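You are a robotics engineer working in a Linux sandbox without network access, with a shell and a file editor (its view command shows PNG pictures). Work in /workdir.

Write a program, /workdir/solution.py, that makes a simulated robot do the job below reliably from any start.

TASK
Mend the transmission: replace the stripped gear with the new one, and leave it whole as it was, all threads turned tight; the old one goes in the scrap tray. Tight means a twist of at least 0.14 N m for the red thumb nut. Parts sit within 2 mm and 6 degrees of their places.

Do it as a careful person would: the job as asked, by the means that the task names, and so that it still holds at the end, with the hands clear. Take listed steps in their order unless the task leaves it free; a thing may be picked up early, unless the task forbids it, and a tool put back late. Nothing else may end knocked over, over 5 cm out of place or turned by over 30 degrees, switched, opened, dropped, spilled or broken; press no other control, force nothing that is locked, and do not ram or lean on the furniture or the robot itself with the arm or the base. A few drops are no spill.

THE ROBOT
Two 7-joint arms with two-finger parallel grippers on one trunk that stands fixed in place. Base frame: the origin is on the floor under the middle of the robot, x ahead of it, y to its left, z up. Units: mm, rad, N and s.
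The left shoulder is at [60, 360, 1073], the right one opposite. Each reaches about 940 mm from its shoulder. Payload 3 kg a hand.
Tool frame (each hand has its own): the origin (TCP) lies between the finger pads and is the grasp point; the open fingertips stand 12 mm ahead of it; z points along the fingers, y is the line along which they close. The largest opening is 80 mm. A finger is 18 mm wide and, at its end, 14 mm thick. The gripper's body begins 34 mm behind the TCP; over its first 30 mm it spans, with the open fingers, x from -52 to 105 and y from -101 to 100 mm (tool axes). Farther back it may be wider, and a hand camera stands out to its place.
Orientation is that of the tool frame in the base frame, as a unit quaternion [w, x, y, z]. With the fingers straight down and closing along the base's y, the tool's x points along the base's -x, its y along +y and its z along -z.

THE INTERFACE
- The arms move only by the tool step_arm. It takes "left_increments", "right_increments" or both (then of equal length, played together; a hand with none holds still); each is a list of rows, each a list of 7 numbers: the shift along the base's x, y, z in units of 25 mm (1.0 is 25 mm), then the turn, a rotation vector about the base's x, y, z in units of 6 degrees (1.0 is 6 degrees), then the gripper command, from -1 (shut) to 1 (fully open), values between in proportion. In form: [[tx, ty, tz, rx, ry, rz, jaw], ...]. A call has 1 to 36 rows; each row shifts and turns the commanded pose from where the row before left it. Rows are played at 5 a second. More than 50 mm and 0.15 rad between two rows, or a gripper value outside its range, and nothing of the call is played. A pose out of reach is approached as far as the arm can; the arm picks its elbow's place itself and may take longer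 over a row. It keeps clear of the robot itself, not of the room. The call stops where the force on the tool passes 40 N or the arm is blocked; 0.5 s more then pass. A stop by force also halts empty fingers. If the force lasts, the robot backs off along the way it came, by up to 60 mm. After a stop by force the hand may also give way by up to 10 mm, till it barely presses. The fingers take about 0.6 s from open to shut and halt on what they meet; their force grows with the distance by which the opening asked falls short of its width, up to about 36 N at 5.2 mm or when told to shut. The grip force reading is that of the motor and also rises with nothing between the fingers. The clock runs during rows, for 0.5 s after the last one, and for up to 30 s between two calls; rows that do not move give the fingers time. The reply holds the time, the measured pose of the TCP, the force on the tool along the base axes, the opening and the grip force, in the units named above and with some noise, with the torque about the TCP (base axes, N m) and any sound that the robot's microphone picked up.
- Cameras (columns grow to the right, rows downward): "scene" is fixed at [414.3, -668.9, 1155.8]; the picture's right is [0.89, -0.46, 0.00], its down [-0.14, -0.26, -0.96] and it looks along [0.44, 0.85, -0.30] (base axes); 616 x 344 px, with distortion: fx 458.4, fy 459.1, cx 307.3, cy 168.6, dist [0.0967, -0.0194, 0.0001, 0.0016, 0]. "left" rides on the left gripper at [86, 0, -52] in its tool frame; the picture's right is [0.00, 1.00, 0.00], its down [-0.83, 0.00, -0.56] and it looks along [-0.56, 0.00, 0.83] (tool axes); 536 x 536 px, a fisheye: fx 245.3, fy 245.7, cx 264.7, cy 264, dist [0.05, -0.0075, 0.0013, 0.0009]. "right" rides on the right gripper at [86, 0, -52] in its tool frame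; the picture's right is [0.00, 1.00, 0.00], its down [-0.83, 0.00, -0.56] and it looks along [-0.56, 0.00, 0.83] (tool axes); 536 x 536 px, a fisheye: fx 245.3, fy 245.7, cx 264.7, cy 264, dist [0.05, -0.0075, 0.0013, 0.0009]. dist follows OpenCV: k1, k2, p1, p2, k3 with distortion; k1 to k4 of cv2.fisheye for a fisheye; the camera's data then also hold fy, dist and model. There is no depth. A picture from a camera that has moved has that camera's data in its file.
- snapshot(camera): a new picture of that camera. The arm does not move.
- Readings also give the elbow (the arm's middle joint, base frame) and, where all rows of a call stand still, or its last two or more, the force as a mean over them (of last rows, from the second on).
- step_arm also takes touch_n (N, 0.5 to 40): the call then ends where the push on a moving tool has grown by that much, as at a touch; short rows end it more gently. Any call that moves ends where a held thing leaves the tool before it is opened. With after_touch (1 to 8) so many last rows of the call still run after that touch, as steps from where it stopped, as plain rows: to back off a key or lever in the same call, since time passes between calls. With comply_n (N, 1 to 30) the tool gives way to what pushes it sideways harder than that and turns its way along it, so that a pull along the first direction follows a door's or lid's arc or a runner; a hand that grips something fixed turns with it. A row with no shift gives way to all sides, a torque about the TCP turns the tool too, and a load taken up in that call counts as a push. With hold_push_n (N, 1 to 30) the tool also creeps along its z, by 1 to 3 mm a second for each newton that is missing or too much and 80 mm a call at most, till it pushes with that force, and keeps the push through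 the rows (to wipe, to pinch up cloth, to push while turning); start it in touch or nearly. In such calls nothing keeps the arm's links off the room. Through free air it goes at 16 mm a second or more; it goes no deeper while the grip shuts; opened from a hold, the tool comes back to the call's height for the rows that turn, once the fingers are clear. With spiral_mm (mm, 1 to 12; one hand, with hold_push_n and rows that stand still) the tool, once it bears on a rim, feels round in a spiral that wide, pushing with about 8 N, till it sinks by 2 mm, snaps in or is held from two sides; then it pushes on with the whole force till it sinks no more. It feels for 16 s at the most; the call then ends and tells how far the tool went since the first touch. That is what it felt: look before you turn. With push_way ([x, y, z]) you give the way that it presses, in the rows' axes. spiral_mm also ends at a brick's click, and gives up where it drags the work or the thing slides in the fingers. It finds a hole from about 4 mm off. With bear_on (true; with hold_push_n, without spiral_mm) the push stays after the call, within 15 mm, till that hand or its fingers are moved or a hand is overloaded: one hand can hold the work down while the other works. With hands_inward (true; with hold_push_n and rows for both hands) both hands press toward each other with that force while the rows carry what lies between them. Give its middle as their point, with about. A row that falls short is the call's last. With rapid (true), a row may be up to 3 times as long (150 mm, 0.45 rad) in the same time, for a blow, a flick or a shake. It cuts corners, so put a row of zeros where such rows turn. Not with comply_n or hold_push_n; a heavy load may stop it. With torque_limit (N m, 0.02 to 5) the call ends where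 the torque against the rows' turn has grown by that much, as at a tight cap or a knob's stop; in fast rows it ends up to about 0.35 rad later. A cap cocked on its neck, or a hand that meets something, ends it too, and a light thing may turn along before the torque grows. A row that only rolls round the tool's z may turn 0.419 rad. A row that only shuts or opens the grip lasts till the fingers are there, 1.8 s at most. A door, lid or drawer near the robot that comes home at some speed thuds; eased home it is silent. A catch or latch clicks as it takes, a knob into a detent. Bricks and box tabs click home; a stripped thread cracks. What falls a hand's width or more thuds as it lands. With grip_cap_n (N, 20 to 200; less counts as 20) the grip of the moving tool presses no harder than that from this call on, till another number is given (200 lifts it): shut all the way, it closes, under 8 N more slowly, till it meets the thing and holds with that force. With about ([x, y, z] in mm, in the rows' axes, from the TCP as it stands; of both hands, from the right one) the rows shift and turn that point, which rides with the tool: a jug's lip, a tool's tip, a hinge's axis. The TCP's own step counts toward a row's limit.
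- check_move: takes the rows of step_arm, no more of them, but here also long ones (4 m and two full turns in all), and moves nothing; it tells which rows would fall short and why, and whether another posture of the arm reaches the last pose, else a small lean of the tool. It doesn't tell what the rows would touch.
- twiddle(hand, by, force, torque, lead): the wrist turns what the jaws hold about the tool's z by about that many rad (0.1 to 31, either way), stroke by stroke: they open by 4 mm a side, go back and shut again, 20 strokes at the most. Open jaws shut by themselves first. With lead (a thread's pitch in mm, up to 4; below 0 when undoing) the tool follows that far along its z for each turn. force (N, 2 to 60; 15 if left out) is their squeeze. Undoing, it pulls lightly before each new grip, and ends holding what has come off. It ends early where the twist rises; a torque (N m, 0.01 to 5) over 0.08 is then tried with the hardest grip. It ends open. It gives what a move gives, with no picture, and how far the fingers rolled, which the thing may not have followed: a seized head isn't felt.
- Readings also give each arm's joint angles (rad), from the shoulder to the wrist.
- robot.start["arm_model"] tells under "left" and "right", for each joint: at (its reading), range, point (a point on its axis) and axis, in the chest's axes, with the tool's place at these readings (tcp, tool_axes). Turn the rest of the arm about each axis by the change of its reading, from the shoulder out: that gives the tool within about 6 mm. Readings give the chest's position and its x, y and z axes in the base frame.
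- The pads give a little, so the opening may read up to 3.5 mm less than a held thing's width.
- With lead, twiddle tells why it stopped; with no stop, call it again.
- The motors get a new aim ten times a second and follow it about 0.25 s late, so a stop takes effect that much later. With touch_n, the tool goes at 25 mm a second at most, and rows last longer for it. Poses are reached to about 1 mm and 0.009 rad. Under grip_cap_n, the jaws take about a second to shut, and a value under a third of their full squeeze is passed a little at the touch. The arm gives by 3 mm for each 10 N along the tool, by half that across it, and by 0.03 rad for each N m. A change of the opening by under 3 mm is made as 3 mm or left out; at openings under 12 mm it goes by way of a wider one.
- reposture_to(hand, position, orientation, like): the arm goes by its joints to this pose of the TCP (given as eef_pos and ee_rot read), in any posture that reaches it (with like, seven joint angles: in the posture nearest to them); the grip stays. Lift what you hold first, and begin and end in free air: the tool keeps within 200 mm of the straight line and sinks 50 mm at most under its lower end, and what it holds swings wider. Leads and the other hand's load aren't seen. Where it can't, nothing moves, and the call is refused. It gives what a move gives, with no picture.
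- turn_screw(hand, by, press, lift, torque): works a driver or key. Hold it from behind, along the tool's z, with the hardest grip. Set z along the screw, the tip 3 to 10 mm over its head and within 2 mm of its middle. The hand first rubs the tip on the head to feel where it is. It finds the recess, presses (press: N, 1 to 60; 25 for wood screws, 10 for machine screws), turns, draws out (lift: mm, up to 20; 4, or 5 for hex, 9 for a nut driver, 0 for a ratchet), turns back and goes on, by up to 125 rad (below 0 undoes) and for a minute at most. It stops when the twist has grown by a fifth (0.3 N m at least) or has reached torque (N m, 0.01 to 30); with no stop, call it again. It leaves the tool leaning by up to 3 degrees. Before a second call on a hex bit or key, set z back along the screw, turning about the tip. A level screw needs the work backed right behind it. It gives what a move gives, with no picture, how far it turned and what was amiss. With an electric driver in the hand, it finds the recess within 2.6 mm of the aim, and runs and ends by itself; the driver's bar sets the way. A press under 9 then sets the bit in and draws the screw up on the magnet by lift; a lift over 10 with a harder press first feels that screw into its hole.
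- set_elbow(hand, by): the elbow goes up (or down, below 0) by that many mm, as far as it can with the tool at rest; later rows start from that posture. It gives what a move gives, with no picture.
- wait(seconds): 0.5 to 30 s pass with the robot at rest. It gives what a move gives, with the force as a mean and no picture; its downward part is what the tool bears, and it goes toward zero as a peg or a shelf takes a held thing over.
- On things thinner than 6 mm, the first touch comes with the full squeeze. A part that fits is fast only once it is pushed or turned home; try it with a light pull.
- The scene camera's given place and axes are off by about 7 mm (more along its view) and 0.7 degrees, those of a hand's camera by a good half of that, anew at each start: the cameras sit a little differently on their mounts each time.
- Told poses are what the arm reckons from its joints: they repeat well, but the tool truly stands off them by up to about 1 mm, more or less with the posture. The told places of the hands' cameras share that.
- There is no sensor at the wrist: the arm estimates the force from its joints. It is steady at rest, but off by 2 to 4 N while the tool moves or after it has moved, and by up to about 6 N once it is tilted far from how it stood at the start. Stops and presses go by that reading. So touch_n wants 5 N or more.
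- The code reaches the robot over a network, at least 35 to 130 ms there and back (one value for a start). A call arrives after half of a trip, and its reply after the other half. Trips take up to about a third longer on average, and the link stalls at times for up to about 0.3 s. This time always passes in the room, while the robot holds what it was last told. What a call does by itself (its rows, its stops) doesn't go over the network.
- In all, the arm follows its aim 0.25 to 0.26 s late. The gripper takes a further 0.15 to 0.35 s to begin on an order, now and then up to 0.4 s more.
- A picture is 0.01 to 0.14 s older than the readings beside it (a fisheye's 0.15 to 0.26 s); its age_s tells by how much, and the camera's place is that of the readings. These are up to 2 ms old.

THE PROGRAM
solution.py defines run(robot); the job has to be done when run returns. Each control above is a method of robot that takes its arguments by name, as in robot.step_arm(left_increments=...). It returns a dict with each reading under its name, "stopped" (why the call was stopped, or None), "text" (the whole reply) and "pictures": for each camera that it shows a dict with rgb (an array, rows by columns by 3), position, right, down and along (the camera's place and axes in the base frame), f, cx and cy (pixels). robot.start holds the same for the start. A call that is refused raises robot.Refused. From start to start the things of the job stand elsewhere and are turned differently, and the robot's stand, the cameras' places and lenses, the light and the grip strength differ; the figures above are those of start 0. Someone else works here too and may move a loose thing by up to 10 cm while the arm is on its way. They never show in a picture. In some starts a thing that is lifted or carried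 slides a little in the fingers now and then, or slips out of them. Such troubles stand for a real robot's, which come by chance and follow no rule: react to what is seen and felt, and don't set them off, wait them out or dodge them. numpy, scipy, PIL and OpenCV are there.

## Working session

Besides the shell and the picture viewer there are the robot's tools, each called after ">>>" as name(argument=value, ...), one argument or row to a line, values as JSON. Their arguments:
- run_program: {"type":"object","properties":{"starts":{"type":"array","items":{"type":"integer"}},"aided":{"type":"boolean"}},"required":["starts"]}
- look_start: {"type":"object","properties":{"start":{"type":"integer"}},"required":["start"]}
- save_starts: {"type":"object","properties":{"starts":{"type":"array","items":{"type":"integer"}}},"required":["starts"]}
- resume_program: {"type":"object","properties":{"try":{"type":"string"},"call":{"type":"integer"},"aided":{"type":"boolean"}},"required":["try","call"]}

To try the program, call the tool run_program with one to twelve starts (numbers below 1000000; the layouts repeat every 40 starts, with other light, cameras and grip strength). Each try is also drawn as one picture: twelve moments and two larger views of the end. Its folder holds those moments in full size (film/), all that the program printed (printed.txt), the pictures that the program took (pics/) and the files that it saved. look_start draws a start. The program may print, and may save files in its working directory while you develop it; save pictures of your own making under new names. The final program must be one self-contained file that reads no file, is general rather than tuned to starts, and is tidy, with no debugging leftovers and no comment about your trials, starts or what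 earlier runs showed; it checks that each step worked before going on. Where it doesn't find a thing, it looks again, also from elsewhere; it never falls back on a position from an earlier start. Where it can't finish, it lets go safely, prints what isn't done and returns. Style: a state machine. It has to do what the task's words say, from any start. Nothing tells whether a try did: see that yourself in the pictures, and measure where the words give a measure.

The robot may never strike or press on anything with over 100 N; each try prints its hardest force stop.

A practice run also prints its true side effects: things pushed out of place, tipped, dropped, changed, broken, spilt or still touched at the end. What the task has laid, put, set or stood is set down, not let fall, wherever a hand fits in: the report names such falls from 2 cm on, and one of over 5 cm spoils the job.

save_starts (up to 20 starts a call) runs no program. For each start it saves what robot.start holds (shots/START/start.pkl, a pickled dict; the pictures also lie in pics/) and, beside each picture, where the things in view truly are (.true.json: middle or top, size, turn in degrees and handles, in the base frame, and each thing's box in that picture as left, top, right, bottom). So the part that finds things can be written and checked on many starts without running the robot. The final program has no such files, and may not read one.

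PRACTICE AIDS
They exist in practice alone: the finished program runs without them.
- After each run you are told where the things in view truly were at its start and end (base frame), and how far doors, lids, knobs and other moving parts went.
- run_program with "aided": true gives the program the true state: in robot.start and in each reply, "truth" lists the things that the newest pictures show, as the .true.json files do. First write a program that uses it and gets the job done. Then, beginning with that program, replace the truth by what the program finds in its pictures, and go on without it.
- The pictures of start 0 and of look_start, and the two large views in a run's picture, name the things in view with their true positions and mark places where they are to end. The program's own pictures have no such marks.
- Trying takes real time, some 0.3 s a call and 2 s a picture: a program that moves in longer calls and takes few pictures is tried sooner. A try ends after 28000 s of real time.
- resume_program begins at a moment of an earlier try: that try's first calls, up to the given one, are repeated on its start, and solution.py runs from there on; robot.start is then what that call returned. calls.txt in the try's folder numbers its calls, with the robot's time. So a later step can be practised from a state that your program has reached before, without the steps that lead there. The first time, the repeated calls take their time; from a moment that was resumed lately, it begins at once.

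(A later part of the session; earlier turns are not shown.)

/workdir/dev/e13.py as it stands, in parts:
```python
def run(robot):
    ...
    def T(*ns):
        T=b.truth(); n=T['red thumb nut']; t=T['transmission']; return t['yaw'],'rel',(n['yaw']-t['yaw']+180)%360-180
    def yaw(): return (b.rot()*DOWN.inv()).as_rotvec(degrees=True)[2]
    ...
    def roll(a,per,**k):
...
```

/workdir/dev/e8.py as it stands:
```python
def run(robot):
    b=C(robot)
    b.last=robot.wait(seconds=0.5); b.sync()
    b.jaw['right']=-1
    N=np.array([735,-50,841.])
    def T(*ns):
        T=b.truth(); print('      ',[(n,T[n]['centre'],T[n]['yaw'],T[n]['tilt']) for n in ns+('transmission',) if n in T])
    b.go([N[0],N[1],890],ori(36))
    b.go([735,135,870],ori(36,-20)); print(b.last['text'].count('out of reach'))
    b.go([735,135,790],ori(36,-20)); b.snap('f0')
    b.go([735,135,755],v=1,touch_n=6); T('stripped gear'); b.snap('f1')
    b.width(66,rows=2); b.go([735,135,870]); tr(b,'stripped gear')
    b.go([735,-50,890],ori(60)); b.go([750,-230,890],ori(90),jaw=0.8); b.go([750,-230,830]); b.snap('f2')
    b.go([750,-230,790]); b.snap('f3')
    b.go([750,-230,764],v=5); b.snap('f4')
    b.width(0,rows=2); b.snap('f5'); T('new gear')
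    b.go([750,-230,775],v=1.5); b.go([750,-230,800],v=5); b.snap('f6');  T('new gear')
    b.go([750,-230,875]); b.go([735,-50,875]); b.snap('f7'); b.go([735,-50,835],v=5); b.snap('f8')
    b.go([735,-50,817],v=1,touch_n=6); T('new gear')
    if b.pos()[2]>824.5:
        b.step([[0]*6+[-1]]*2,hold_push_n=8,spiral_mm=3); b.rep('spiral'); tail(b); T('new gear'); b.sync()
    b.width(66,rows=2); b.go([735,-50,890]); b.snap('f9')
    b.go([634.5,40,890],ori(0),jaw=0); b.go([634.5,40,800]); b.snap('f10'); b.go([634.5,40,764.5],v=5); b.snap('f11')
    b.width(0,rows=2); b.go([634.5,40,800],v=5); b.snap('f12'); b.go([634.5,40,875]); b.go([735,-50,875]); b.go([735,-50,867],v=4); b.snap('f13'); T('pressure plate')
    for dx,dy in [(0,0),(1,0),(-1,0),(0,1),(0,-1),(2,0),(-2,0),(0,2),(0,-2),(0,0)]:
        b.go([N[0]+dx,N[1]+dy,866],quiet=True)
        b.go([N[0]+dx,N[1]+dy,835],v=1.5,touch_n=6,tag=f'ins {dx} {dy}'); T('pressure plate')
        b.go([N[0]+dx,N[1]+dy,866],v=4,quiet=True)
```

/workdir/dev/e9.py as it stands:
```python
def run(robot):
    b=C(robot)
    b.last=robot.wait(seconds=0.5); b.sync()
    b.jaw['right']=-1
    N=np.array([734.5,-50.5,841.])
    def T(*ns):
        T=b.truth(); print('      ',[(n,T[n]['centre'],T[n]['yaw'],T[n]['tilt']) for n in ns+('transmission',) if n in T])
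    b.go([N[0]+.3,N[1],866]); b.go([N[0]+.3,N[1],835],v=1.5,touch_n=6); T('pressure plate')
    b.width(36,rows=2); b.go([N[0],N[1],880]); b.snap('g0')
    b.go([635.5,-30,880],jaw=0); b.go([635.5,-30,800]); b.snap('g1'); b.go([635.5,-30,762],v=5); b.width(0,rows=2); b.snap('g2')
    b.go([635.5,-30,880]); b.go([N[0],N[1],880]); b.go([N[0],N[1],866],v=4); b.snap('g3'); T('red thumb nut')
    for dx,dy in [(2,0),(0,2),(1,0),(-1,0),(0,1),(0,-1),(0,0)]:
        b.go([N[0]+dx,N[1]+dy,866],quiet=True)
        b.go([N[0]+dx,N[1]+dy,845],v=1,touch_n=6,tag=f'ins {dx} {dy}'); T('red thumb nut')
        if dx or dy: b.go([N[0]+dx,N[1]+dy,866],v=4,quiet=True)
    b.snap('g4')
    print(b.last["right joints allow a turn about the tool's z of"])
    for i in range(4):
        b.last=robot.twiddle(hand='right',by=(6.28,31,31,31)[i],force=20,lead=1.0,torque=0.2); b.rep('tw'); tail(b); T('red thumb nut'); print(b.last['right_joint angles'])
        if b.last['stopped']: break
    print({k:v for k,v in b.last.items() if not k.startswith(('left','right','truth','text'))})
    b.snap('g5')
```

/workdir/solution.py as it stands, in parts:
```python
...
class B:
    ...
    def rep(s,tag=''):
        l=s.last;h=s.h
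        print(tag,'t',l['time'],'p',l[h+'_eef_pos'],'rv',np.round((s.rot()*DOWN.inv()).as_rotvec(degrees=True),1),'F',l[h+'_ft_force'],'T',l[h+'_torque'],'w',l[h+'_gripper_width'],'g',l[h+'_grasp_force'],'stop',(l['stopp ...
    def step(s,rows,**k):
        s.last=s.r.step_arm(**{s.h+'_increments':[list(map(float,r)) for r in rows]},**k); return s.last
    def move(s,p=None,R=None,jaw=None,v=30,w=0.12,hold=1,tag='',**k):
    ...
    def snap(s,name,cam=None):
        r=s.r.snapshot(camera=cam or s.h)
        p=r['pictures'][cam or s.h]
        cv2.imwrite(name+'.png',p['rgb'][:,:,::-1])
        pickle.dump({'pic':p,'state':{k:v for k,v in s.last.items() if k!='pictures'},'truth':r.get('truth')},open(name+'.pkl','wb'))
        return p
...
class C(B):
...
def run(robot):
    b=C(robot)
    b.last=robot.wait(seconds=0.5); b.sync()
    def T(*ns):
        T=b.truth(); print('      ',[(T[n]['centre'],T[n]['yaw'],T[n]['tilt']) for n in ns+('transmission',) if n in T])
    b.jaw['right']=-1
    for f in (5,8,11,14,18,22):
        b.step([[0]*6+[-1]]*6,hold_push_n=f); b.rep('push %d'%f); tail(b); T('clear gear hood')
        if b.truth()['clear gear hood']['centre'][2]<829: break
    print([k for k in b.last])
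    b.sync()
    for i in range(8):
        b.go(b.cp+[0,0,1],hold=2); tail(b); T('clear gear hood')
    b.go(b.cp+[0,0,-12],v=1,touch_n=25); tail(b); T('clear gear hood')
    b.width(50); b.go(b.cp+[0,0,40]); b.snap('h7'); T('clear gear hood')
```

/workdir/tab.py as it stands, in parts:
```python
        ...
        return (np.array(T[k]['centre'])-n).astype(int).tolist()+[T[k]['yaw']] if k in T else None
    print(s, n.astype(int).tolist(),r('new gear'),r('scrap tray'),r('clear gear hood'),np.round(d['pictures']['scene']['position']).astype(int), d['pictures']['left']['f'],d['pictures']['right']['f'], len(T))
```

```bash
cd /workdir; cat > dev/aided.py <<'E'
import numpy as np, cv2, pickle, traceback
from scipy.spatial.transform import Rotation as Rot
DOWN = Rot.from_quat([0, 1, 0, 0])
UP = np.array([0., 0., 1.])
def wrap(a, period=360.0): return (a + period / 2) % period - period / 2
def attitude(yaw, lean=(0, 0, 0)):
    return Rot.from_rotvec(lean) * Rot.from_euler('z', yaw, degrees=True) * DOWN
class Trouble(Exception): pass
class Link:
    def __init__(s, robot): s.robot = robot; s.last = robot.start; s.n = 0; s.log = []; s.T = {}
    def call(s, name, **k):
        s.last = getattr(s.robot, name)(**k); s.n += 1
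        if s.last.get('heard'): print('   HEARD', s.last['heard'], 't', s.last['time'], 'call', s.n)
        return s.last
class Arm:
    def __init__(s, link, side):
        s.link = link; s.side = side; s.sign = 1 if side == 'right' else -1; s.jaw = 1.0
        m = link.robot.start['arm_model'][side]
        s.shoulder = np.array(link.robot.start['chest position']) + m['point'][0]
        s.lim = np.degrees(m['range'][6])
    def read(s, k): return np.array(s.link.last[s.side + '_' + k], float)
    @property
    def pos(s): return s.read('eef_pos')
    @property
    def rot(s): return Rot.from_quat(np.roll(s.read('ee_rot'), -1))
    @property
    def width(s): return float(s.read('gripper_width'))
    @property
    def lean(s):
        z = s.rot.apply(UP); ax = np.cross(-UP, z); n = np.linalg.norm(ax)
        return ax * (np.arcsin(min(n, 1)) / n) if n > 1e-9 else ax
    def az(s, p): return np.degrees(np.arctan2(p[1] - s.shoulder[1], p[0] - s.shoulder[0]))
    @property
    def yaw(s):
        y = (Rot.from_rotvec(-s.lean) * s.rot * DOWN.inv()).as_rotvec(degrees=True)[2]
        g = s.az(s.pos) - s.sign * np.degrees(s.read('joint angles')[6])
        return g + wrap(y - g)
    def span(s, p):
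        a, b = sorted(s.az(p) - s.sign * s.lim); return a + 25, b - 25
    def need(s, p):
        d = np.array(p) - s.shoulder; r = np.hypot(*d[:2])
        for t in np.radians(np.arange(0, 41)):
            w = np.hypot(r - 207 * np.sin(t) - 88 * np.cos(t), d[2] + 207 * np.cos(t) - 88 * np.sin(t))
            if w < 715: break
        return t
    def lean_for(s, p):
        a = np.radians(s.az(p)); return s.need(p) * np.array([np.sin(a), -np.cos(a), 0])
    def play(s, rows, **k):
        for i in range(0, len(rows), 36):
            r = s.link.call('step_arm', **{s.side + '_increments': [[float(v) for v in row] for row in rows[i:i + 36]]}, **k)
            if r['stopped']: return r['stopped']
    def move(s, p=None, yaw=None, lean=(0, 0, 0), v=30, w=0.13, hold=0, **k):
        p0, y0, l0 = s.pos, s.yaw, s.lean
        p = p0 if p is None else np.array(p, float); yaw = y0 if yaw is None else yaw; lean = np.array(lean, float)
        n = max(1, int(np.ceil(max(np.linalg.norm(p - p0) / v, (abs(np.radians(yaw - y0)) + np.linalg.norm(lean - l0)) / w))))
        R = [attitude(y0 + (yaw - y0) * i / n, l0 + (lean - l0) * i / n) for i in range(n + 1)]
        rows = [[*((p - p0) / n / 25), *((R[i + 1] * R[i].inv()).as_rotvec(degrees=True) / 6), s.jaw] for i in range(n)]
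        st = s.play(rows + [[0] * 6 + [s.jaw]] * hold, **k)
        e = s.pos - p
        if (not st and np.linalg.norm(e) > 2) or (st and 'touch_n' not in k): print('   MOVE', s.side, np.round(p, 1), 'err', np.round(e, 1), st, 'reach' in s.link.last['text'])
        return st
    def settle(s, p, yaw, lean=(0, 0, 0), tol=0.25):
        for i in range(3):
            if np.linalg.norm((s.pos - p)[:2]) < tol and abs(s.pos[2] - p[2]) < 0.7 and abs(s.yaw - yaw) < .6: break
            s.move(p, yaw, lean, v=8)
    def jaws(s, w, rows=1, **k):
        s.jaw = w / 40 - 1; s.play([[0] * 6 + [s.jaw]] * rows, **k); return s.width
    def travel(s, p, yaw, z, lean=(0, 0, 0), v=30):
        p = np.array(p, float)
        if s.pos[2] < z - 2: s.move([*s.pos[:2], z], lean=s.lean, v=15)
        s.move([*p[:2], max(z, p[2])], yaw, lean, v=v)
        if p[2] < z: s.move(p, yaw, lean, v=20)
NAMES = dict(hood='clear gear hood', nut='red thumb nut', plate='pressure plate', old='stripped gear', new='new gear', tray='scrap tray', box='transmission')
# height, rise of tcp over bottom, seat, opening, width
PART = dict(hood=(52.5, 45, 54, 56, 34), nut=(14, 13, 86, 42, 21), plate=(12, 16.5, 74, 40, 17.2), old=(8, 13, 66, 70, 54), new=(8, 13, 66, 70, 54))
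class Job:
    def __init__(s, robot):
        s.link = Link(robot); s.arms = {k: Arm(s.link, k) for k in ('left', 'right')}; s.T = {}; s.log = []; s.Z = 748.
        s.upd(robot.start, 'start')
    def upd(s, r, tag):
        for t in r.get('truth') or []:
            for k, n in NAMES.items():
                if t['name'] == n:
                    if k in s.T and k != getattr(s, 'held', None):
                        d = np.array(t['centre']) - s.T[k]['centre']
                        if np.linalg.norm(d) > 3.1: print('   MOVED', k, d, 'yaw', s.T[k]['yaw'], t['yaw'], 'tilt', t['tilt'], 'at', tag, r['time'])
                    s.T[k] = t
    def look(s, a, tag):
        s.link.call('wait', seconds=0.5) if 0 else None
        st = s.link.last
        r = s.link.robot.snapshot(camera=a.side); s.link.n += 1
        pic = dict(r['pictures'][a.side]); name = '%03d_%s' % (len(s.log), tag)
        cv2.imwrite(name + '.png', pic.pop('rgb')[:, :, ::-1])
        s.upd(r, tag)
        s.log.append(dict(name=name, side=a.side, pic=pic, pos=a.pos, quat=a.rot.as_quat(), width=a.width, yaw=a.yaw, q=a.read('joint angles'), T=dict(s.T), seen=[t['name'] for t in r.get('truth') or []], call=s.link.n, keys=list(r)))
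        pickle.dump(s.log, open('log.pkl', 'wb'))
    def c(s, k): return np.array(s.T[k]['centre'], float)
    def N(s):
        y = np.radians(s.T['box']['yaw'] + 90); return s.c('box')[:2] - 2 * np.array([-np.sin(y), np.cos(y)])
    def where(s, k):
        t = s.T[k]; xy = np.array(t['centre'][:2], float)
        if k == 'hood':
            y = np.radians(t['yaw'] + 90); xy += 10 * np.array([-np.sin(y), np.cos(y)])
        return np.array([*xy, t['foot_top_z'][0]])
    def inhand(s, a, k, tag):
        s.look(a, tag + '_' + k)
        d = a.rot.inv().apply(s.where(k) - a.pos)
        print('  inhand', tag, k, np.round(d, 1), 'dyaw', round(wrap(s.T[k]['yaw'] - a.yaw), 1), 'tilt', s.T[k]['tilt'], 'w', a.width, 't', s.link.last['time'], 'call', s.link.n)
        if abs(a.width - PART[k][4]) > 3: raise Trouble('lost ' + k)
        return a.rot.apply(d)
    def near(s, a, p, want, period=360):
        lo, hi = a.span(p); c = [y for y in want + period * np.arange(-12, 13) if lo <= y <= hi]
        return min(c, key=lambda y: abs(y - want))
    def use(s, a):
        o = s.arms['left' if a.side == 'right' else 'right']
        rest = np.array([470., -o.sign * 400, 1050])
        if np.linalg.norm(o.pos - rest) > 20: o.travel(rest, 0, 960, v=40)
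        if not getattr(a, 'cal', 0):
            a.cal = 1
            N = s.N(); d = N - a.shoulder[:2]; r = np.linalg.norm(d)
            c = a.shoulder[:2] + d / r * min(r, 770)
            lo, hi = a.span(c); ys = np.linspace(lo + 3, hi - 3, 4)[::a.sign]
            a.travel([*c, 1000], 0, 1000); s.look(a, 'calA')
            for i, y in enumerate(ys):
                a.move([*c, 910], y, hold=1); s.look(a, 'cal%d' % i)
            a.move([*c, 910], 0, hold=1); s.look(a, 'cal4')
            # touch the board
            t = np.array([N[0] - 105, np.clip(a.shoulder[1], N[1] - 60, N[1] + 60)]) + (0, 0)
            if not getattr(s, 'touched', 0):
                s.touched = 1
                a.travel([*t, 775], 0, 910); s.look(a, 'touch')
                st = a.move([*t, 750], 0, v=2, touch_n=5); print('  touch', a.side, a.pos, a.read('ft_force'), st and st[:30])
                a.move([*t, 800], 0)
    def pick(s, a, k, yaw):
        h, rise, seat, op, w = PART[k]
        s.use(a); a.jaw = op / 40 - 1
        for i in range(3):
            p = s.where(k) + rise * UP; yaw = s.near(a, p, yaw, 180)
            a.travel(p + 42 * UP, yaw, 900); s.look(a, 'over_' + k)
            if np.linalg.norm(s.where(k) + rise * UP - p) < 3: break
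        p = s.where(k) + rise * UP
        a.move(p + 18 * UP, yaw, v=12); a.settle(p + 18 * UP, yaw); s.look(a, 'near_' + k)
        st = a.move(p, yaw, v=4, touch_n=8)
        if st: print('  blocked', k, a.pos - p)
        a.settle(p, yaw)
    def close(s, a, k):
        s.held = k
        a.jaws(0, 2, grip_cap_n=25 if k == 'hood' else 200)
        s.inhand(a, k, 'grip')
    def lift(s, a, k):
        p = a.pos; a.move(p + 25 * UP, v=5); s.inhand(a, k, 'lift')
        a.move([*p[:2], 905 if k == 'hood' else 880], v=15); s.inhand(a, k, 'up')
    def setdown(s, a, k, xy, yaw, floor=0, lean=(0, 0, 0)):
        h, rise, seat, op, w = PART[k]
        p = np.array([*xy, s.Z + floor + rise]); z = 905 if k == 'hood' else 880
        a.travel([*xy, z], yaw, z, lean, v=20); d = s.inhand(a, k, 'carried')
        a.move(p + 22 * UP, yaw, lean, v=15); s.inhand(a, k, 'low')
        st = a.move(p - 6 * UP, yaw, lean, v=2.5, touch_n=5)
        print('  set', k, np.round(a.pos - p, 1), bool(st))
        a.jaws(w + 9, 1); s.look(a, 'let_' + k); s.held = None
        a.move(a.pos + 45 * UP, yaw, lean, v=10); s.look(a, 'left_' + k)
        print('  lies', k, s.T[k]['centre'], s.T[k]['yaw'], s.T[k]['tilt'])
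    def mount(s, a, k, yaw_of):
        h, rise, seat, op, w = PART[k]
        entry = 848 + 4 if k != 'hood' else 852
        N = s.N(); d = s.where(k) - a.pos
        yaw = yaw_of()
        a.travel([*N, max(entry + rise + 12, 880)], yaw, 905 if k == 'hood' else 880, v=20); d = s.inhand(a, k, 'above'); yaw = yaw_of()
        zs = s.Z + seat - d[2] + (6 if k == 'nut' else 0)
        first = dict(hood=812, nut=849, plate=849, new=828)[k] - d[2]
        for i in range(3):
            p = np.array([*(s.N() - d[:2]), first]); a.move(p, yaw, v=6, touch_n=8); a.settle(p, yaw); d = s.inhand(a, k, 'entry'); 
            p = np.array([*(s.N() - d[:2]), first]); a.settle(p, yaw)
            st = a.move([*p[:2], zs - 3], yaw, v=1.5, touch_n=7)
            short = a.pos[2] - zs
            print('  insert', k, 'short', round(short, 1), 'err', np.round(a.pos[:2] - p[:2], 1), a.read('ft_force'), bool(st))
            if short < (3.7 if k == 'hood' else 2): break
            if k != 'hood':
                a.play([[0] * 6 + [a.jaw]] * 2, hold_push_n=9, spiral_mm=2.5)
                print('  spiral', round(a.pos[2] - zs, 1), np.round(a.pos[:2] - p[:2], 1), s.link.last['stopped'], s.link.last['text'].split('\n')[-1][:200]); s.inhand(a, k, 'spiral')
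                if a.pos[2] - zs < 2: break
        else: raise Trouble('no seat ' + k)
    def release(s, a, k):
        a.jaws(PART[k][4] + 14, 1); s.look(a, 'let_' + k); s.held = None
        a.move([*a.pos[:2], 895], v=12); s.look(a, 'left_' + k)
        print('  mounted', k, s.where(k) - [*s.N(), 0], wrap(s.T[k]['yaw'] - s.T['box']['yaw']), s.T[k]['tilt'], 'box', s.T['box']['centre'], s.T['box']['yaw'])
    def best(s, p): return min(s.arms.values(), key=lambda a: np.hypot(*(np.array(p[:2]) - a.shoulder[:2])) - a.sign)
    def run(s):
        for a in s.arms.values():
            if 'box' not in s.T or 'new' not in s.T or 'tray' not in s.T:
                a.travel([640, -a.sign * 150, 1000], 0, 1000); s.look(a, 'find')
        N = s.N(); m = s.best(N); print('main', m.side, N)
        s.use(m)
        s.pick(m, 'hood', 0); s.close(m, 'hood'); s.lift(m, 'hood'); N = s.N()
        s.setdown(m, 'hood', N + (-100, -110), 0)
        for y in (60, -60): m.travel([*(N + (-100, -110)), 850], y, 850); s.look(m, 'hoodview')
        s.pick(m, 'nut', 0); s.held = 'nut'
        for i in range(6):
            r = s.link.call('twiddle', hand=m.side, by=-31, force=25, lead=-1.0); s.upd(r, 'tw')
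            print('  twiddle', r.get('fingers rolled'), r['stopped'], m.pos, m.width, r['time'])
            if r['stopped']: break
            m.jaw = m.width / 40 - 1; s.look(m, 'undoing')
        m.jaw = -1; s.inhand(m, 'nut', 'off'); m.jaws(0, 1, grip_cap_n=200); s.lift(m, 'nut')
        s.setdown(m, 'nut', s.N() + (-100, -10), 0)
        s.pick(m, 'plate', 0); s.close(m, 'plate'); s.lift(m, 'plate'); s.setdown(m, 'plate', s.N() + (-100, 60), 0)
        s.pick(m, 'old', m.sign * 90); s.close(m, 'old'); s.lift(m, 'old')
        a = m; t = s.c('tray'); b = s.best(t)
        relay = np.array([s.N()[0] - 105, s.N()[1] + 140])
        if b is not m and m.need([*t[:2], 770]) > 0.15:
            s.setdown(m, 'old', relay, 0); a = b
            s.pick(a, 'old', 0); s.close(a, 'old'); s.lift(a, 'old')
        for i in range(3):
            t = s.c('tray'); lean = a.lean_for([*t[:2], 765]); yaw = a.az(t) if np.linalg.norm(lean) else 0
            a.travel([*t[:2], 880], yaw, 880, lean, v=20); s.inhand(a, 'old', 'tray')
            if np.linalg.norm(t - s.c('tray')) < 3: break
        s.setdown(a, 'old', t[:2], yaw, 4, lean); print('  tray', s.T['tray']['centre'], s.T['tray']['yaw'])
        a = s.best(s.c('new'))
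        s.pick(a, 'new', a.sign * 90); s.close(a, 'new'); s.lift(a, 'new')
        if a.need([*s.N(), 830]) > 0:
            s.setdown(a, 'new', relay if relay[1] < 60 else s.N() + (-110, -200), 0); a = m
            s.pick(a, 'new', 0); s.close(a, 'new'); s.lift(a, 'new')
        s.mount(a, 'new', lambda: a.sign * 90 + wrap(a.yaw + s.T['box']['yaw'] - s.T['new']['yaw'] - a.sign * 90, 60)); s.release(a, 'new')
        s.pick(m, 'plate', 0); s.close(m, 'plate'); s.lift(m, 'plate'); s.mount(m, 'plate', lambda: 0); s.release(m, 'plate')
        s.pick(m, 'nut', 0); s.close(m, 'nut'); s.lift(m, 'nut'); s.mount(m, 'nut', lambda: 0)
        for i in range(6):
            r = s.link.call('twiddle', hand=m.side, by=31, force=20, lead=1.0, torque=0.2); s.upd(r, 'tw')
            m.jaw = m.width / 40 - 1; s.look(m, 'doing')
            print('  twiddle', r.get('fingers rolled'), r['stopped'], m.pos, m.width, r['time'], s.T['nut']['centre'], wrap(s.T['nut']['yaw'] - s.T['box']['yaw']))
            if r['stopped']: break
        s.held = None
        p = np.array([*s.N(), 846.]); m.move(p, m.sign * 45 + 40)
        for i in range(7):
            m.settle(p, m.yaw); m.jaws(0, 2, grip_cap_n=200)
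            m.play([[0, 0, 0, 0, 0, -4 / 6, -1]] * 3, hold_push_n=10); t1 = m.read('torque')[2]
            m.jaws(29, 1); t0 = m.read('torque')[2]; s.upd(s.link.last, 'tight')
            print('  tighten', round(t1 - t0, 2), t1, t0, wrap(s.T['nut']['yaw'] - s.T['box']['yaw']), s.T['box']['yaw'], m.pos)
            if abs(t1 - t0) > 0.2: break
        m.jaws(42); m.move([*m.pos[:2], 895], v=12); s.look(m, 'left_nut')
        s.pick(m, 'hood', 0); s.close(m, 'hood'); s.lift(m, 'hood')
        s.mount(m, 'hood', lambda: wrap(m.yaw + s.T['box']['yaw'] - s.T['hood']['yaw']))
        z = m.pos[2]; m.play([[0] * 6 + [m.jaw]] * 8, hold_push_n=26); print('  push', round(m.pos[2] - z, 1), m.read('ft_force'))
        m.move(m.pos + 7 * UP, v=4); print('  eased', round(m.pos[2] - z, 1), m.read('ft_force'))
        s.release(m, 'hood')
        m.move([*(m.pos[:2] - (60, 0)), 960], 0); s.look(m, 'end')
        print('DONE', s.link.last['time'], s.link.n)
def run(robot):
    j = Job(robot)
    try: j.run()
    except Trouble as e:
        print('TROUBLE', e, j.link.last['time'])
        for a in j.arms.values():
            if a.pos[2] < 1000:
                a.jaws(80); a.move([*a.pos[:2], 930]); j.look(a, 'trouble'); a.move([*j.N(), 930], 0); j.look(a, 'trouble')
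        for k, t in j.T.items(): print('  ', k, t['centre'], t['yaw'], t['tilt'])
E
cp dev/aided.py solution.py
```

```text
(no output)
```

>>> run_program(
  starts=[0,1],
  aided=true,
)

```text
start 0: the program crashed; ended at 413 s after 198 calls; force stops 3, the hardest at 50 N; side effects: none; picture: runs/020_start0/film.png
truly, at the start (base frame, mm): new gear middle [800.0, -130.0, 759.0], turned -90.0 degrees; pressure plate middle [785.0, 50.0, 828.0], turned -90.0 degrees; red thumb nut middle [785.0, 50.0, 841.0], turned -90.0 degrees; clear gear hood middle [785.0, 40.0, 828.0], turned -90.0 degrees; stripped gear middle [785.0, 50.0, 818.0], turned -90.0 degrees; spur scrap top [800.0, 245.0, 752.0], turned -90.0 degrees; scrap tray middle [800.0, 245.0, 760.0], turned -90.0 degrees; transmission middle [785.0, 52.0, 797.0], turned -90.0 degrees; repair board middle [790.0, 50.0, 753.0], turned -90.0 degrees
truly, at the end (base frame, mm): new gear middle [674.0, -149.0, 752.0], turned -180.0 degrees; pressure plate middle [684.0, 111.0, 754.0], turned -92.0 degrees; red thumb nut middle [683.0, 40.0, 755.0], turned -94.0 degrees; clear gear hood middle [687.0, -53.0, 774.0], turned -90.0 degrees; stripped gear middle [800.0, 245.0, 756.0], turned -2.0 degrees; spur scrap top [800.0, 245.0, 752.0], turned -90.0 degrees; transmission middle [783.0, 51.0, 797.0], turned -91.0 degrees; repair board middle [790.0, 50.0, 753.0], turned -90.0 degrees
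. -149.  779.] err [0.2 0.2 9.2] None False
   MOVE left [ 673. -149.  779.] err [ 0.4 -0.3  8.7] None False
   MOVE left [ 673. -149.  779.] err [ 0.1 -0.5  8.9] stopped in row 2 (left hand): the force on the tool passed its limit at 42 N (the readings are from after the stop); the commanded pose is now the measured one False
   MOVE left [ 673. -149.  779.] err [ 1.4 -0.7  9.5] None False
  blocked new [ 0.9 -0.9 27.7]
   MOVE left [ 673. -149.  761.] err [ 1.8 -1.7 25.5] None False
   MOVE left [ 673. -149.  761.] err [ 1.5 -0.9 25.9] stopped in row 2 (left hand): the force on the tool passed its limit at 50 N (the readings are from after the stop); the commanded pose is now the measured one False
   MOVE left [ 673. -149.  761.] err [ 1.9 -1.4 26.1] stopped in row 4 (left hand): the force on the tool passed its limit at 41 N (the readings are from after the stop); the commanded pose is now the measured one False
  inhand grip new [ 2.6  0.5 37.1] dyaw 179.4 tilt 0 w 0.0 t 409.8 call 195
TROUBLE lost new 409.8
Traceback (most recent call last):
  File "solution.py", line 248, in run
    try: j.run()
         ~~~~~^^
  File "solution.py", line 221, in run
    s.pick(a, 'new', 0); s.close(a, 'new'); s.lift(a, 'new')
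                         ~~~~~~~^^^^^^^^^^
  File "solution.py", line 149, in close
    s.inhand(a, k, 'grip')
    ~~~~~~~~^^^^^^^^^^^^^^
  File "solution.py", line 109, in inhand
    if abs(a.width - PART[k][4]) > 3: raise Trouble('lost ' + k)
                                      ^^^^^^^^^^^^^^^^^^^^^^^^^^
<run_path>.Trouble: lost new

During handling of the above exception, another exception occurred:

Traceback (most recent call last):
  File "solution.py", line 253, in run
    a.jaws(80); a.move([*a.pos[:2], 930]); j.look(a, 'trouble'); a.move([*j.N(), 930], 0); j.look(a, 'trouble')
                                           ~~~~~~^^^^^^^^^^^^^^
  File "solution.py", line 94, in look
    s.upd(r, tag)
    ~~~~~^^^^^^^^
  File "solution.py", line 86, in upd
    if np.linalg.norm(d) > 3.1: print('   MOVED', k, d, 'yaw', s.T[k]['yaw'], t['yaw'], 'tilt', t['tilt'], 'at', tag, r['time'])
                                                                                                                      ~^^^^^^^^
KeyError: 'time'

start 1: the program ran to its end; ended at 704 s after 333 calls; force stops 0; side effects: none; picture: runs/020_start1/film.png
truly, at the start (base frame, mm): new gear middle [800.0, -280.0, 759.0], turned -90.0 degrees; pressure plate middle [785.0, -100.0, 828.0], turned -90.0 degrees; red thumb nut middle [785.0, -100.0, 841.0], turned -90.0 degrees; clear gear hood middle [785.0, -110.0, 828.0], turned -90.0 degrees; stripped gear middle [785.0, -100.0, 818.0], turned -90.0 degrees; spur scrap top [800.0, 95.0, 752.0], turned -90.0 degrees; scrap tray middle [800.0, 95.0, 760.0], turned -90.0 degrees
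truly, at the end (base frame, mm): new gear middle [787.0, -101.0, 818.0], turned -91.0 degrees; pressure plate middle [787.0, -101.0, 828.0], turned -91.0 degrees; red thumb nut middle [786.0, -101.0, 841.0], turned 11.0 degrees; clear gear hood middle [786.0, -111.0, 828.0], turned -90.0 degrees; stripped gear middle [800.0, 95.0, 756.0], turned -179.0 degrees; spur scrap top [800.0, 95.0, 752.0], turned -90.0 degrees; transmission middle [786.0, -99.0, 797.0], turned -90.0 degrees; repair board middle [790.0, -100.0, 753.0], turned -90.0 degrees; scrap tray middle [800.0, 95.0, 760.0], turned -90.0 degrees; transmission leaflet middle [1086.0, 4.0, 873.0], turned -91.0 degrees
d): it sank and bears again, or is held from two sides; the commanded pose is now the measured one stopped in row 2 (right hand): it sank and bears again, or is held from two sides; the commanded pose is now the measured one
  inhand spiral plate [ 0.  -0.3 16.1] dyaw -88.7 tilt 0 w 17.1 t 448.9 call 237
  mounted plate [  0.   0. 822.] 1.0 0 box [785.0, -98.0, 797.0] -90.0
  blocked nut [ 0.2 -0.8  5.2]
   MOVE right [ 686. -111.  761.] err [ 0.7 -0.4  3.7] None False
   MOVE right [ 686. -111.  761.] err [ 0.9 -1.2  3.4] None False
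   MOVE right [ 686. -111.  761.] err [ 1.1 -0.9  3.4] None False
  inhand grip nut [ 1.2  0.  16.2] dyaw 83.2 tilt 1 w 20.9 t 466.0 call 256
   MOVE right [ 687.1 -111.8  789.2] err [ -3.4   3.  -10.9] None False
  inhand lift nut [ 1.5 -0.8 16.3] dyaw 82.8 tilt 3 w 20.9 t 467.7 call 258
  inhand up nut [ 1.  -0.8 16.1] dyaw 82.7 tilt 0 w 20.9 t 469.8 call 260
  inhand above nut [ 2.2 -0.8 17.3] dyaw 83.3 tilt 0 w 20.9 t 471.4 call 262
  inhand entry nut [ 1.2 -0.7 15.8] dyaw 83.2 tilt 0 w 20.9 t 475.2 call 267
  insert nut short -1.4 err [ 0.2 -0.8] [ 0.3 -0.4  4. ] False
  twiddle 17.279 None [ 784.6 -100.9  852.9] 33.9 542.0 [785.0, -100.0, 844.0] -104.0
  twiddle 15.708 None [ 784.  -100.9  850. ] 32.8 605.6 [785.0, -101.0, 841.0] 75.0
  twiddle 5.271 the twist at the wrist rose to the torque asked for [ 784.2 -100.3  849.2] 32.8 642.1 [785.0, -101.0, 841.0] 126.0
  tighten 0.17 0.28 0.11 119.0 -89.0 [ 785.9 -100.8  846.4]
   MOVE right [ 785. -101.  846.] err [-0.5  0.  -6.8] None False
  tighten 0.19 0.38 0.19 110.0 -90.0 [ 785.2 -101.1  846.1]
  tighten 0.23 0.35 0.12 101.0 -90.0 [ 785.4 -100.7  845.5]
   MOVE right [ 785.4 -100.7  895. ] err [ 0.3 -0.6 -6.2] None False
  inhand grip hood [-0.3 -0.1 44.5] dyaw -90.0 tilt 0 w 33.9 t 680.0 call 310
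  inhand lift hood [-1.   0.3 45. ] dyaw -90.0 tilt 1 w 33.9 t 681.7 call 312
  inhand up hood [-0.8  0.5 44.7] dyaw -90.1 tilt 0 w 33.9 t 683.6 call 314
  inhand above hood [-0.   0.3 44.4] dyaw -90.0 tilt 0 w 33.9 t 685.9 call 316
  inhand entry hood [-0.6  0.4 44.6] dyaw -90.0 tilt 0 w 33.9 t 691.0 call 321
  insert hood short 1.4 err [0.2 0.6] [ 1.1 -0.8  0.5] True
   HEARD snap t 698.2 call 326
  push -1.7 [-11.1  -3.7  25.6]
   MOVE right [ 785.7 -100.7  853.1] err [ 0.  0. -7.] None False
  eased -1.7 [-5.2 -2.7 15.5]
   MOVE right [ 786.2 -100.9  895. ] err [-1.5 -0.8 -8.3] None False
  mounted hood [  0.   0. 802.] 0.0 0 box [786.0, -99.0, 797.0] -90.0
DONE 703.9 333
```

```bash
cd /workdir; grep -v "inhand" runs/020_start0/printed.txt | cut -c1-200 | head -40; echo; grep -v "inhand" runs/020_start1/printed.txt | cut -c1-200 | head -32
```

```text
main left [785.  50.]
  touch left [679.7 110.  760.6] [-1.   1.1  0.5] stopped in row 11 (left hand):
   HEARD pop t 49.0 call 34
  set hood [0.5 0.6 0.2] True
  lies hood [686.0, -69.0, 774.0] -90.0 0
  twiddle -17.104 None [784.3  49.6 849. ] 34.4 154.6
  twiddle -15.708 None [783.3  49.  852.1] 34.4 228.9
  twiddle -6.283 it has come off its thread and is still held [783.   49.3 858.7] 21.4 260.3
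  set nut [0.2 0.4 4.8] True
  lies nut [683.0, 40.0, 755.0] -94.0 0
  set plate [ 0.5  1.  -0.3] True
  lies plate [684.0, 111.0, 754.0] -92.0 0
  set old [0.8 0.2 0. ] True
  lies old [800.0, 245.0, 756.0] -2.0 0
  tray [800.0, 245.0, 760.0] -90.0
   MOVE right [ 673. -150.  783.] err [0.4 0.3 4.8] None False
  set new [ 0.7  0.6 27.3] True
  lies new [673.0, -149.0, 752.0] -180.0 0
   MOVE left [ 673. -149.  779.] err [0.2 0.2 9.2] None False
   MOVE left [ 673. -149.  779.] err [ 0.4 -0.3  8.7] None False
   MOVE left [ 673. -149.  779.] err [ 0.1 -0.5  8.9] stopped in row 2 (left hand): the force on the tool passed its limit at 42 N (the readings are from after the stop); the commanded pose is now the
   MOVE left [ 673. -149.  779.] err [ 1.4 -0.7  9.5] None False
  blocked new [ 0.9 -0.9 27.7]
   MOVE left [ 673. -149.  761.] err [ 1.8 -1.7 25.5] None False
   MOVE left [ 673. -149.  761.] err [ 1.5 -0.9 25.9] stopped in row 2 (left hand): the force on the tool passed its limit at 50 N (the readings are from after the stop); the commanded pose is now the
   MOVE left [ 673. -149.  761.] err [ 1.9 -1.4 26.1] stopped in row 4 (left hand): the force on the tool passed its limit at 41 N (the readings are from after the stop); the commanded pose is now the
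TROUBLE lost new 409.8
Traceback (most recent call last):
  File "solution.py", line 248, in run
    try: j.run()
         ~~~~~^^
  File "solution.py", line 221, in run
    s.pick(a, 'new', 0); s.close(a, 'new'); s.lift(a, 'new')
                         ~~~~~~~^^^^^^^^^^
  File "solution.py", line 149, in close
    if abs(a.width - PART[k][4]) > 3: raise Trouble('lost ' + k)
                                      ^^^^^^^^^^^^^^^^^^^^^^^^^^
<run_path>.Trouble: lost new


main right [ 785. -100.]
  touch right [ 679.6 -159.8  760.1] [ 1.3 -0.4  1.5] stopped in row 10 (right hand)
   HEARD pop t 47.8 call 33
  set hood [0.6 0.  0.4] True
  lies hood [685.0, -220.0, 774.0] -90.0 0
  twiddle -16.406 None [784.2 -99.7 849.8] 34.2 146.3
  twiddle -15.708 None [784.3 -99.9 852.2] 34.2 220.6
  twiddle -6.283 it has come off its thread and is still held [ 783.7 -100.6  858.3] 21.2 252.0
  set nut [ 0.3 -0.9  4.5] True
  lies nut [686.0, -111.0, 755.0] 83.0 0
  set plate [0.6 0.  0.3] True
  lies plate [685.0, -40.0, 754.0] -89.0 0
  set old [ 0.1  0.5 -0.3] True
  lies old [681.0, 40.0, 752.0] -179.0 0
  set old [0.5 0.2 0. ] True
  lies old [800.0, 95.0, 756.0] -179.0 0
  tray [800.0, 95.0, 760.0] -90.0
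  insert new short -0.1 err [-0.2  0. ] [0.5 0.  1.8] True
  mounted new [  0.  -1. 814.] 0.0 0 box [785.0, -98.0, 797.0] -90.0
  insert plate short 23.4 err [ 0.3 -0.1] [1.  0.2 1. ] True
  spiral 0.4 [-0.4 -0.2] stopped in row 2 (right hand): it sank and bears again, or is held from two sides; the commanded pose is now the measured one stopped in row 2 (right hand): it sank and bears 
  mounted plate [  0.   0. 822.] 1.0 0 box [785.0, -98.0, 797.0] -90.0
  blocked nut [ 0.2 -0.8  5.2]
   MOVE right [ 686. -111.  761.] err [ 0.7 -0.4  3.7] None False
   MOVE right [ 686. -111.  761.] err [ 0.9 -1.2  3.4] None False
   MOVE right [ 686. -111.  761.] err [ 1.1 -0.9  3.4] None False
   MOVE right [ 687.1 -111.8  789.2] err [ -3.4   3.  -10.9] None False
  insert nut short -1.4 err [ 0.2 -0.8] [ 0.3 -0.4  4. ] False
  twiddle 17.279 None [ 784.6 -100.9  852.9] 33.9 542.0 [785.0, -100.0, 844.0] -104.0
  twiddle 15.708 None [ 784.  -100.9  850. ] 32.8 605.6 [785.0, -101.0, 841.0] 75.0
  twiddle 5.271 the twist at the wrist rose to the torque asked for [ 784.2 -100.3  849.2] 32.8 642.1 [785.0, -101.0, 841.0] 126.0
  tighten 0.17 0.28 0.11 119.0 -89.0 [ 785.9 -100.8  846.4]
```

View /workdir/runs/020_start0/film.png

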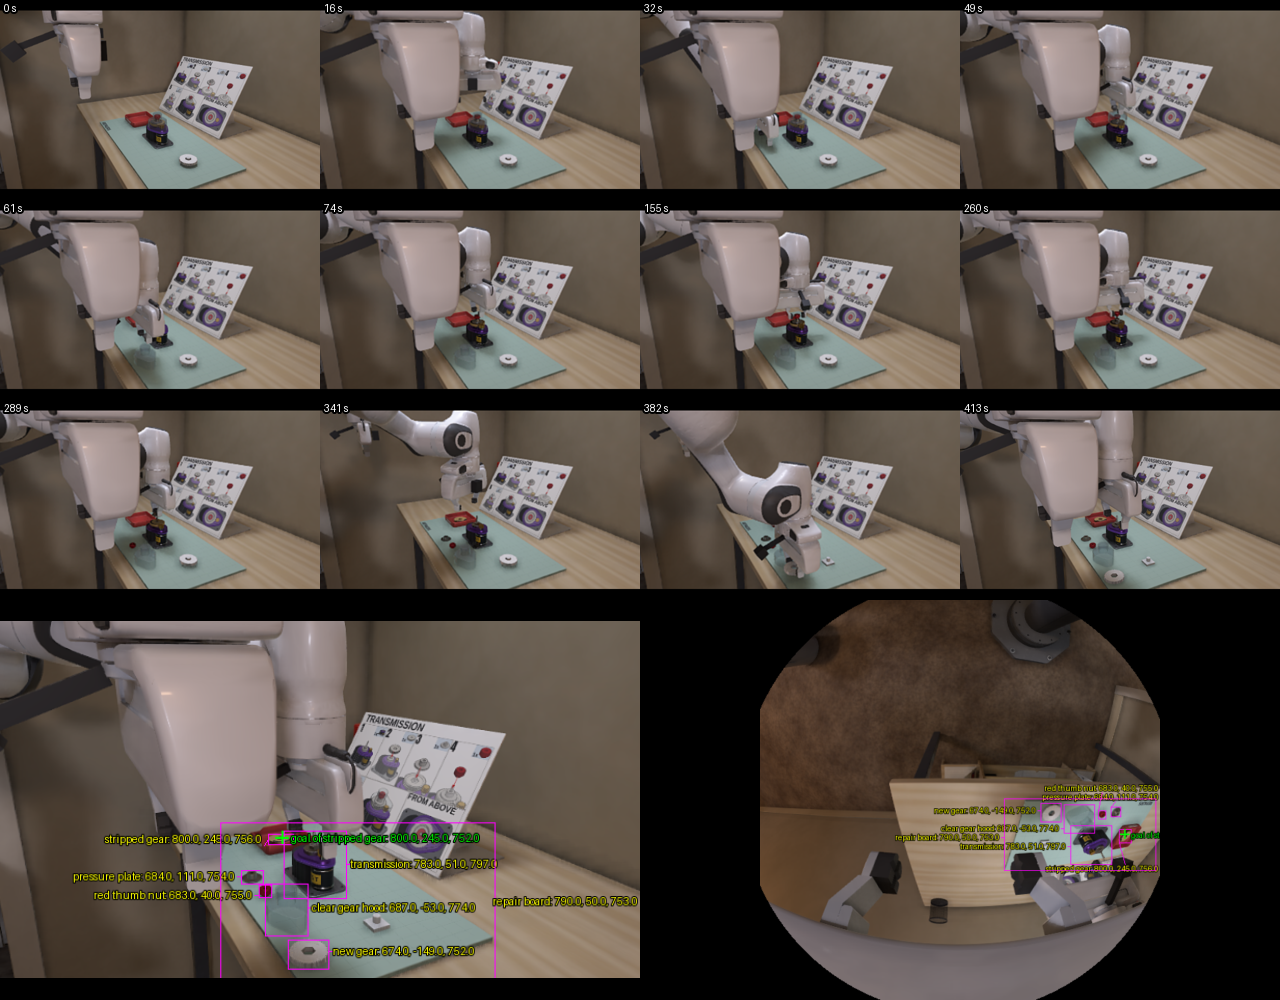

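```bash
cd /workdir; python3 - <<'E'
s=open('dev/aided.py').read()
s=s.replace("'at', tag, r['time'])","'at', tag, s.link.last['time'], 'call', s.link.n)")
s=s.replace("s.setdown(m, 'hood', N + (-100, -110), 0)","g = m.sign; s.setdown(m, 'hood', N + (-98, -115 * g), 0)")
s=s.replace("m.travel([*(N + (-100, -110)), 850], y, 850)","m.travel([*(N + (-98, -115 * g)), 850], y, 850)")
s=s.replace("s.N() + (-100, -10), 0)","s.N() + (-105, 25 * g), 0)").replace("s.N() + (-100, 60), 0)","s.N() + (-105, 85 * g), 0)")
s=s.replace("relay = np.array([s.N()[0] - 105, s.N()[1] + 140])","relay = s.N() + (-105, 155 * g)")
s=s.replace("relay if relay[1] < 60 else s.N() + (-110, -200)","relay")
s=s.replace("m.jaws(29, 1); t0 = m.read('torque')[2]; s.upd(s.link.last, 'tight')","m.jaws(29, 1); t0 = m.read('torque')[2]; s.upd(s.link.last, 'tight'); m.play([[0, 0, 7 / 25, 0, 0, 0, m.jaw]])")
s=s.replace("m.move(m.pos + 7 * UP, v=4); print","m.play([[0, 0, 4 / 25, 0, 0, 0, m.jaw]] * 3); print")
# recover from losses
s=s.replace("""    def run(s):""","""    def run(s):
        s.run1()
    def run1(s):""")
open('dev/aided.py','w').write(s)
E
cp dev/aided.py solution.py
```

```text
(no output)
```

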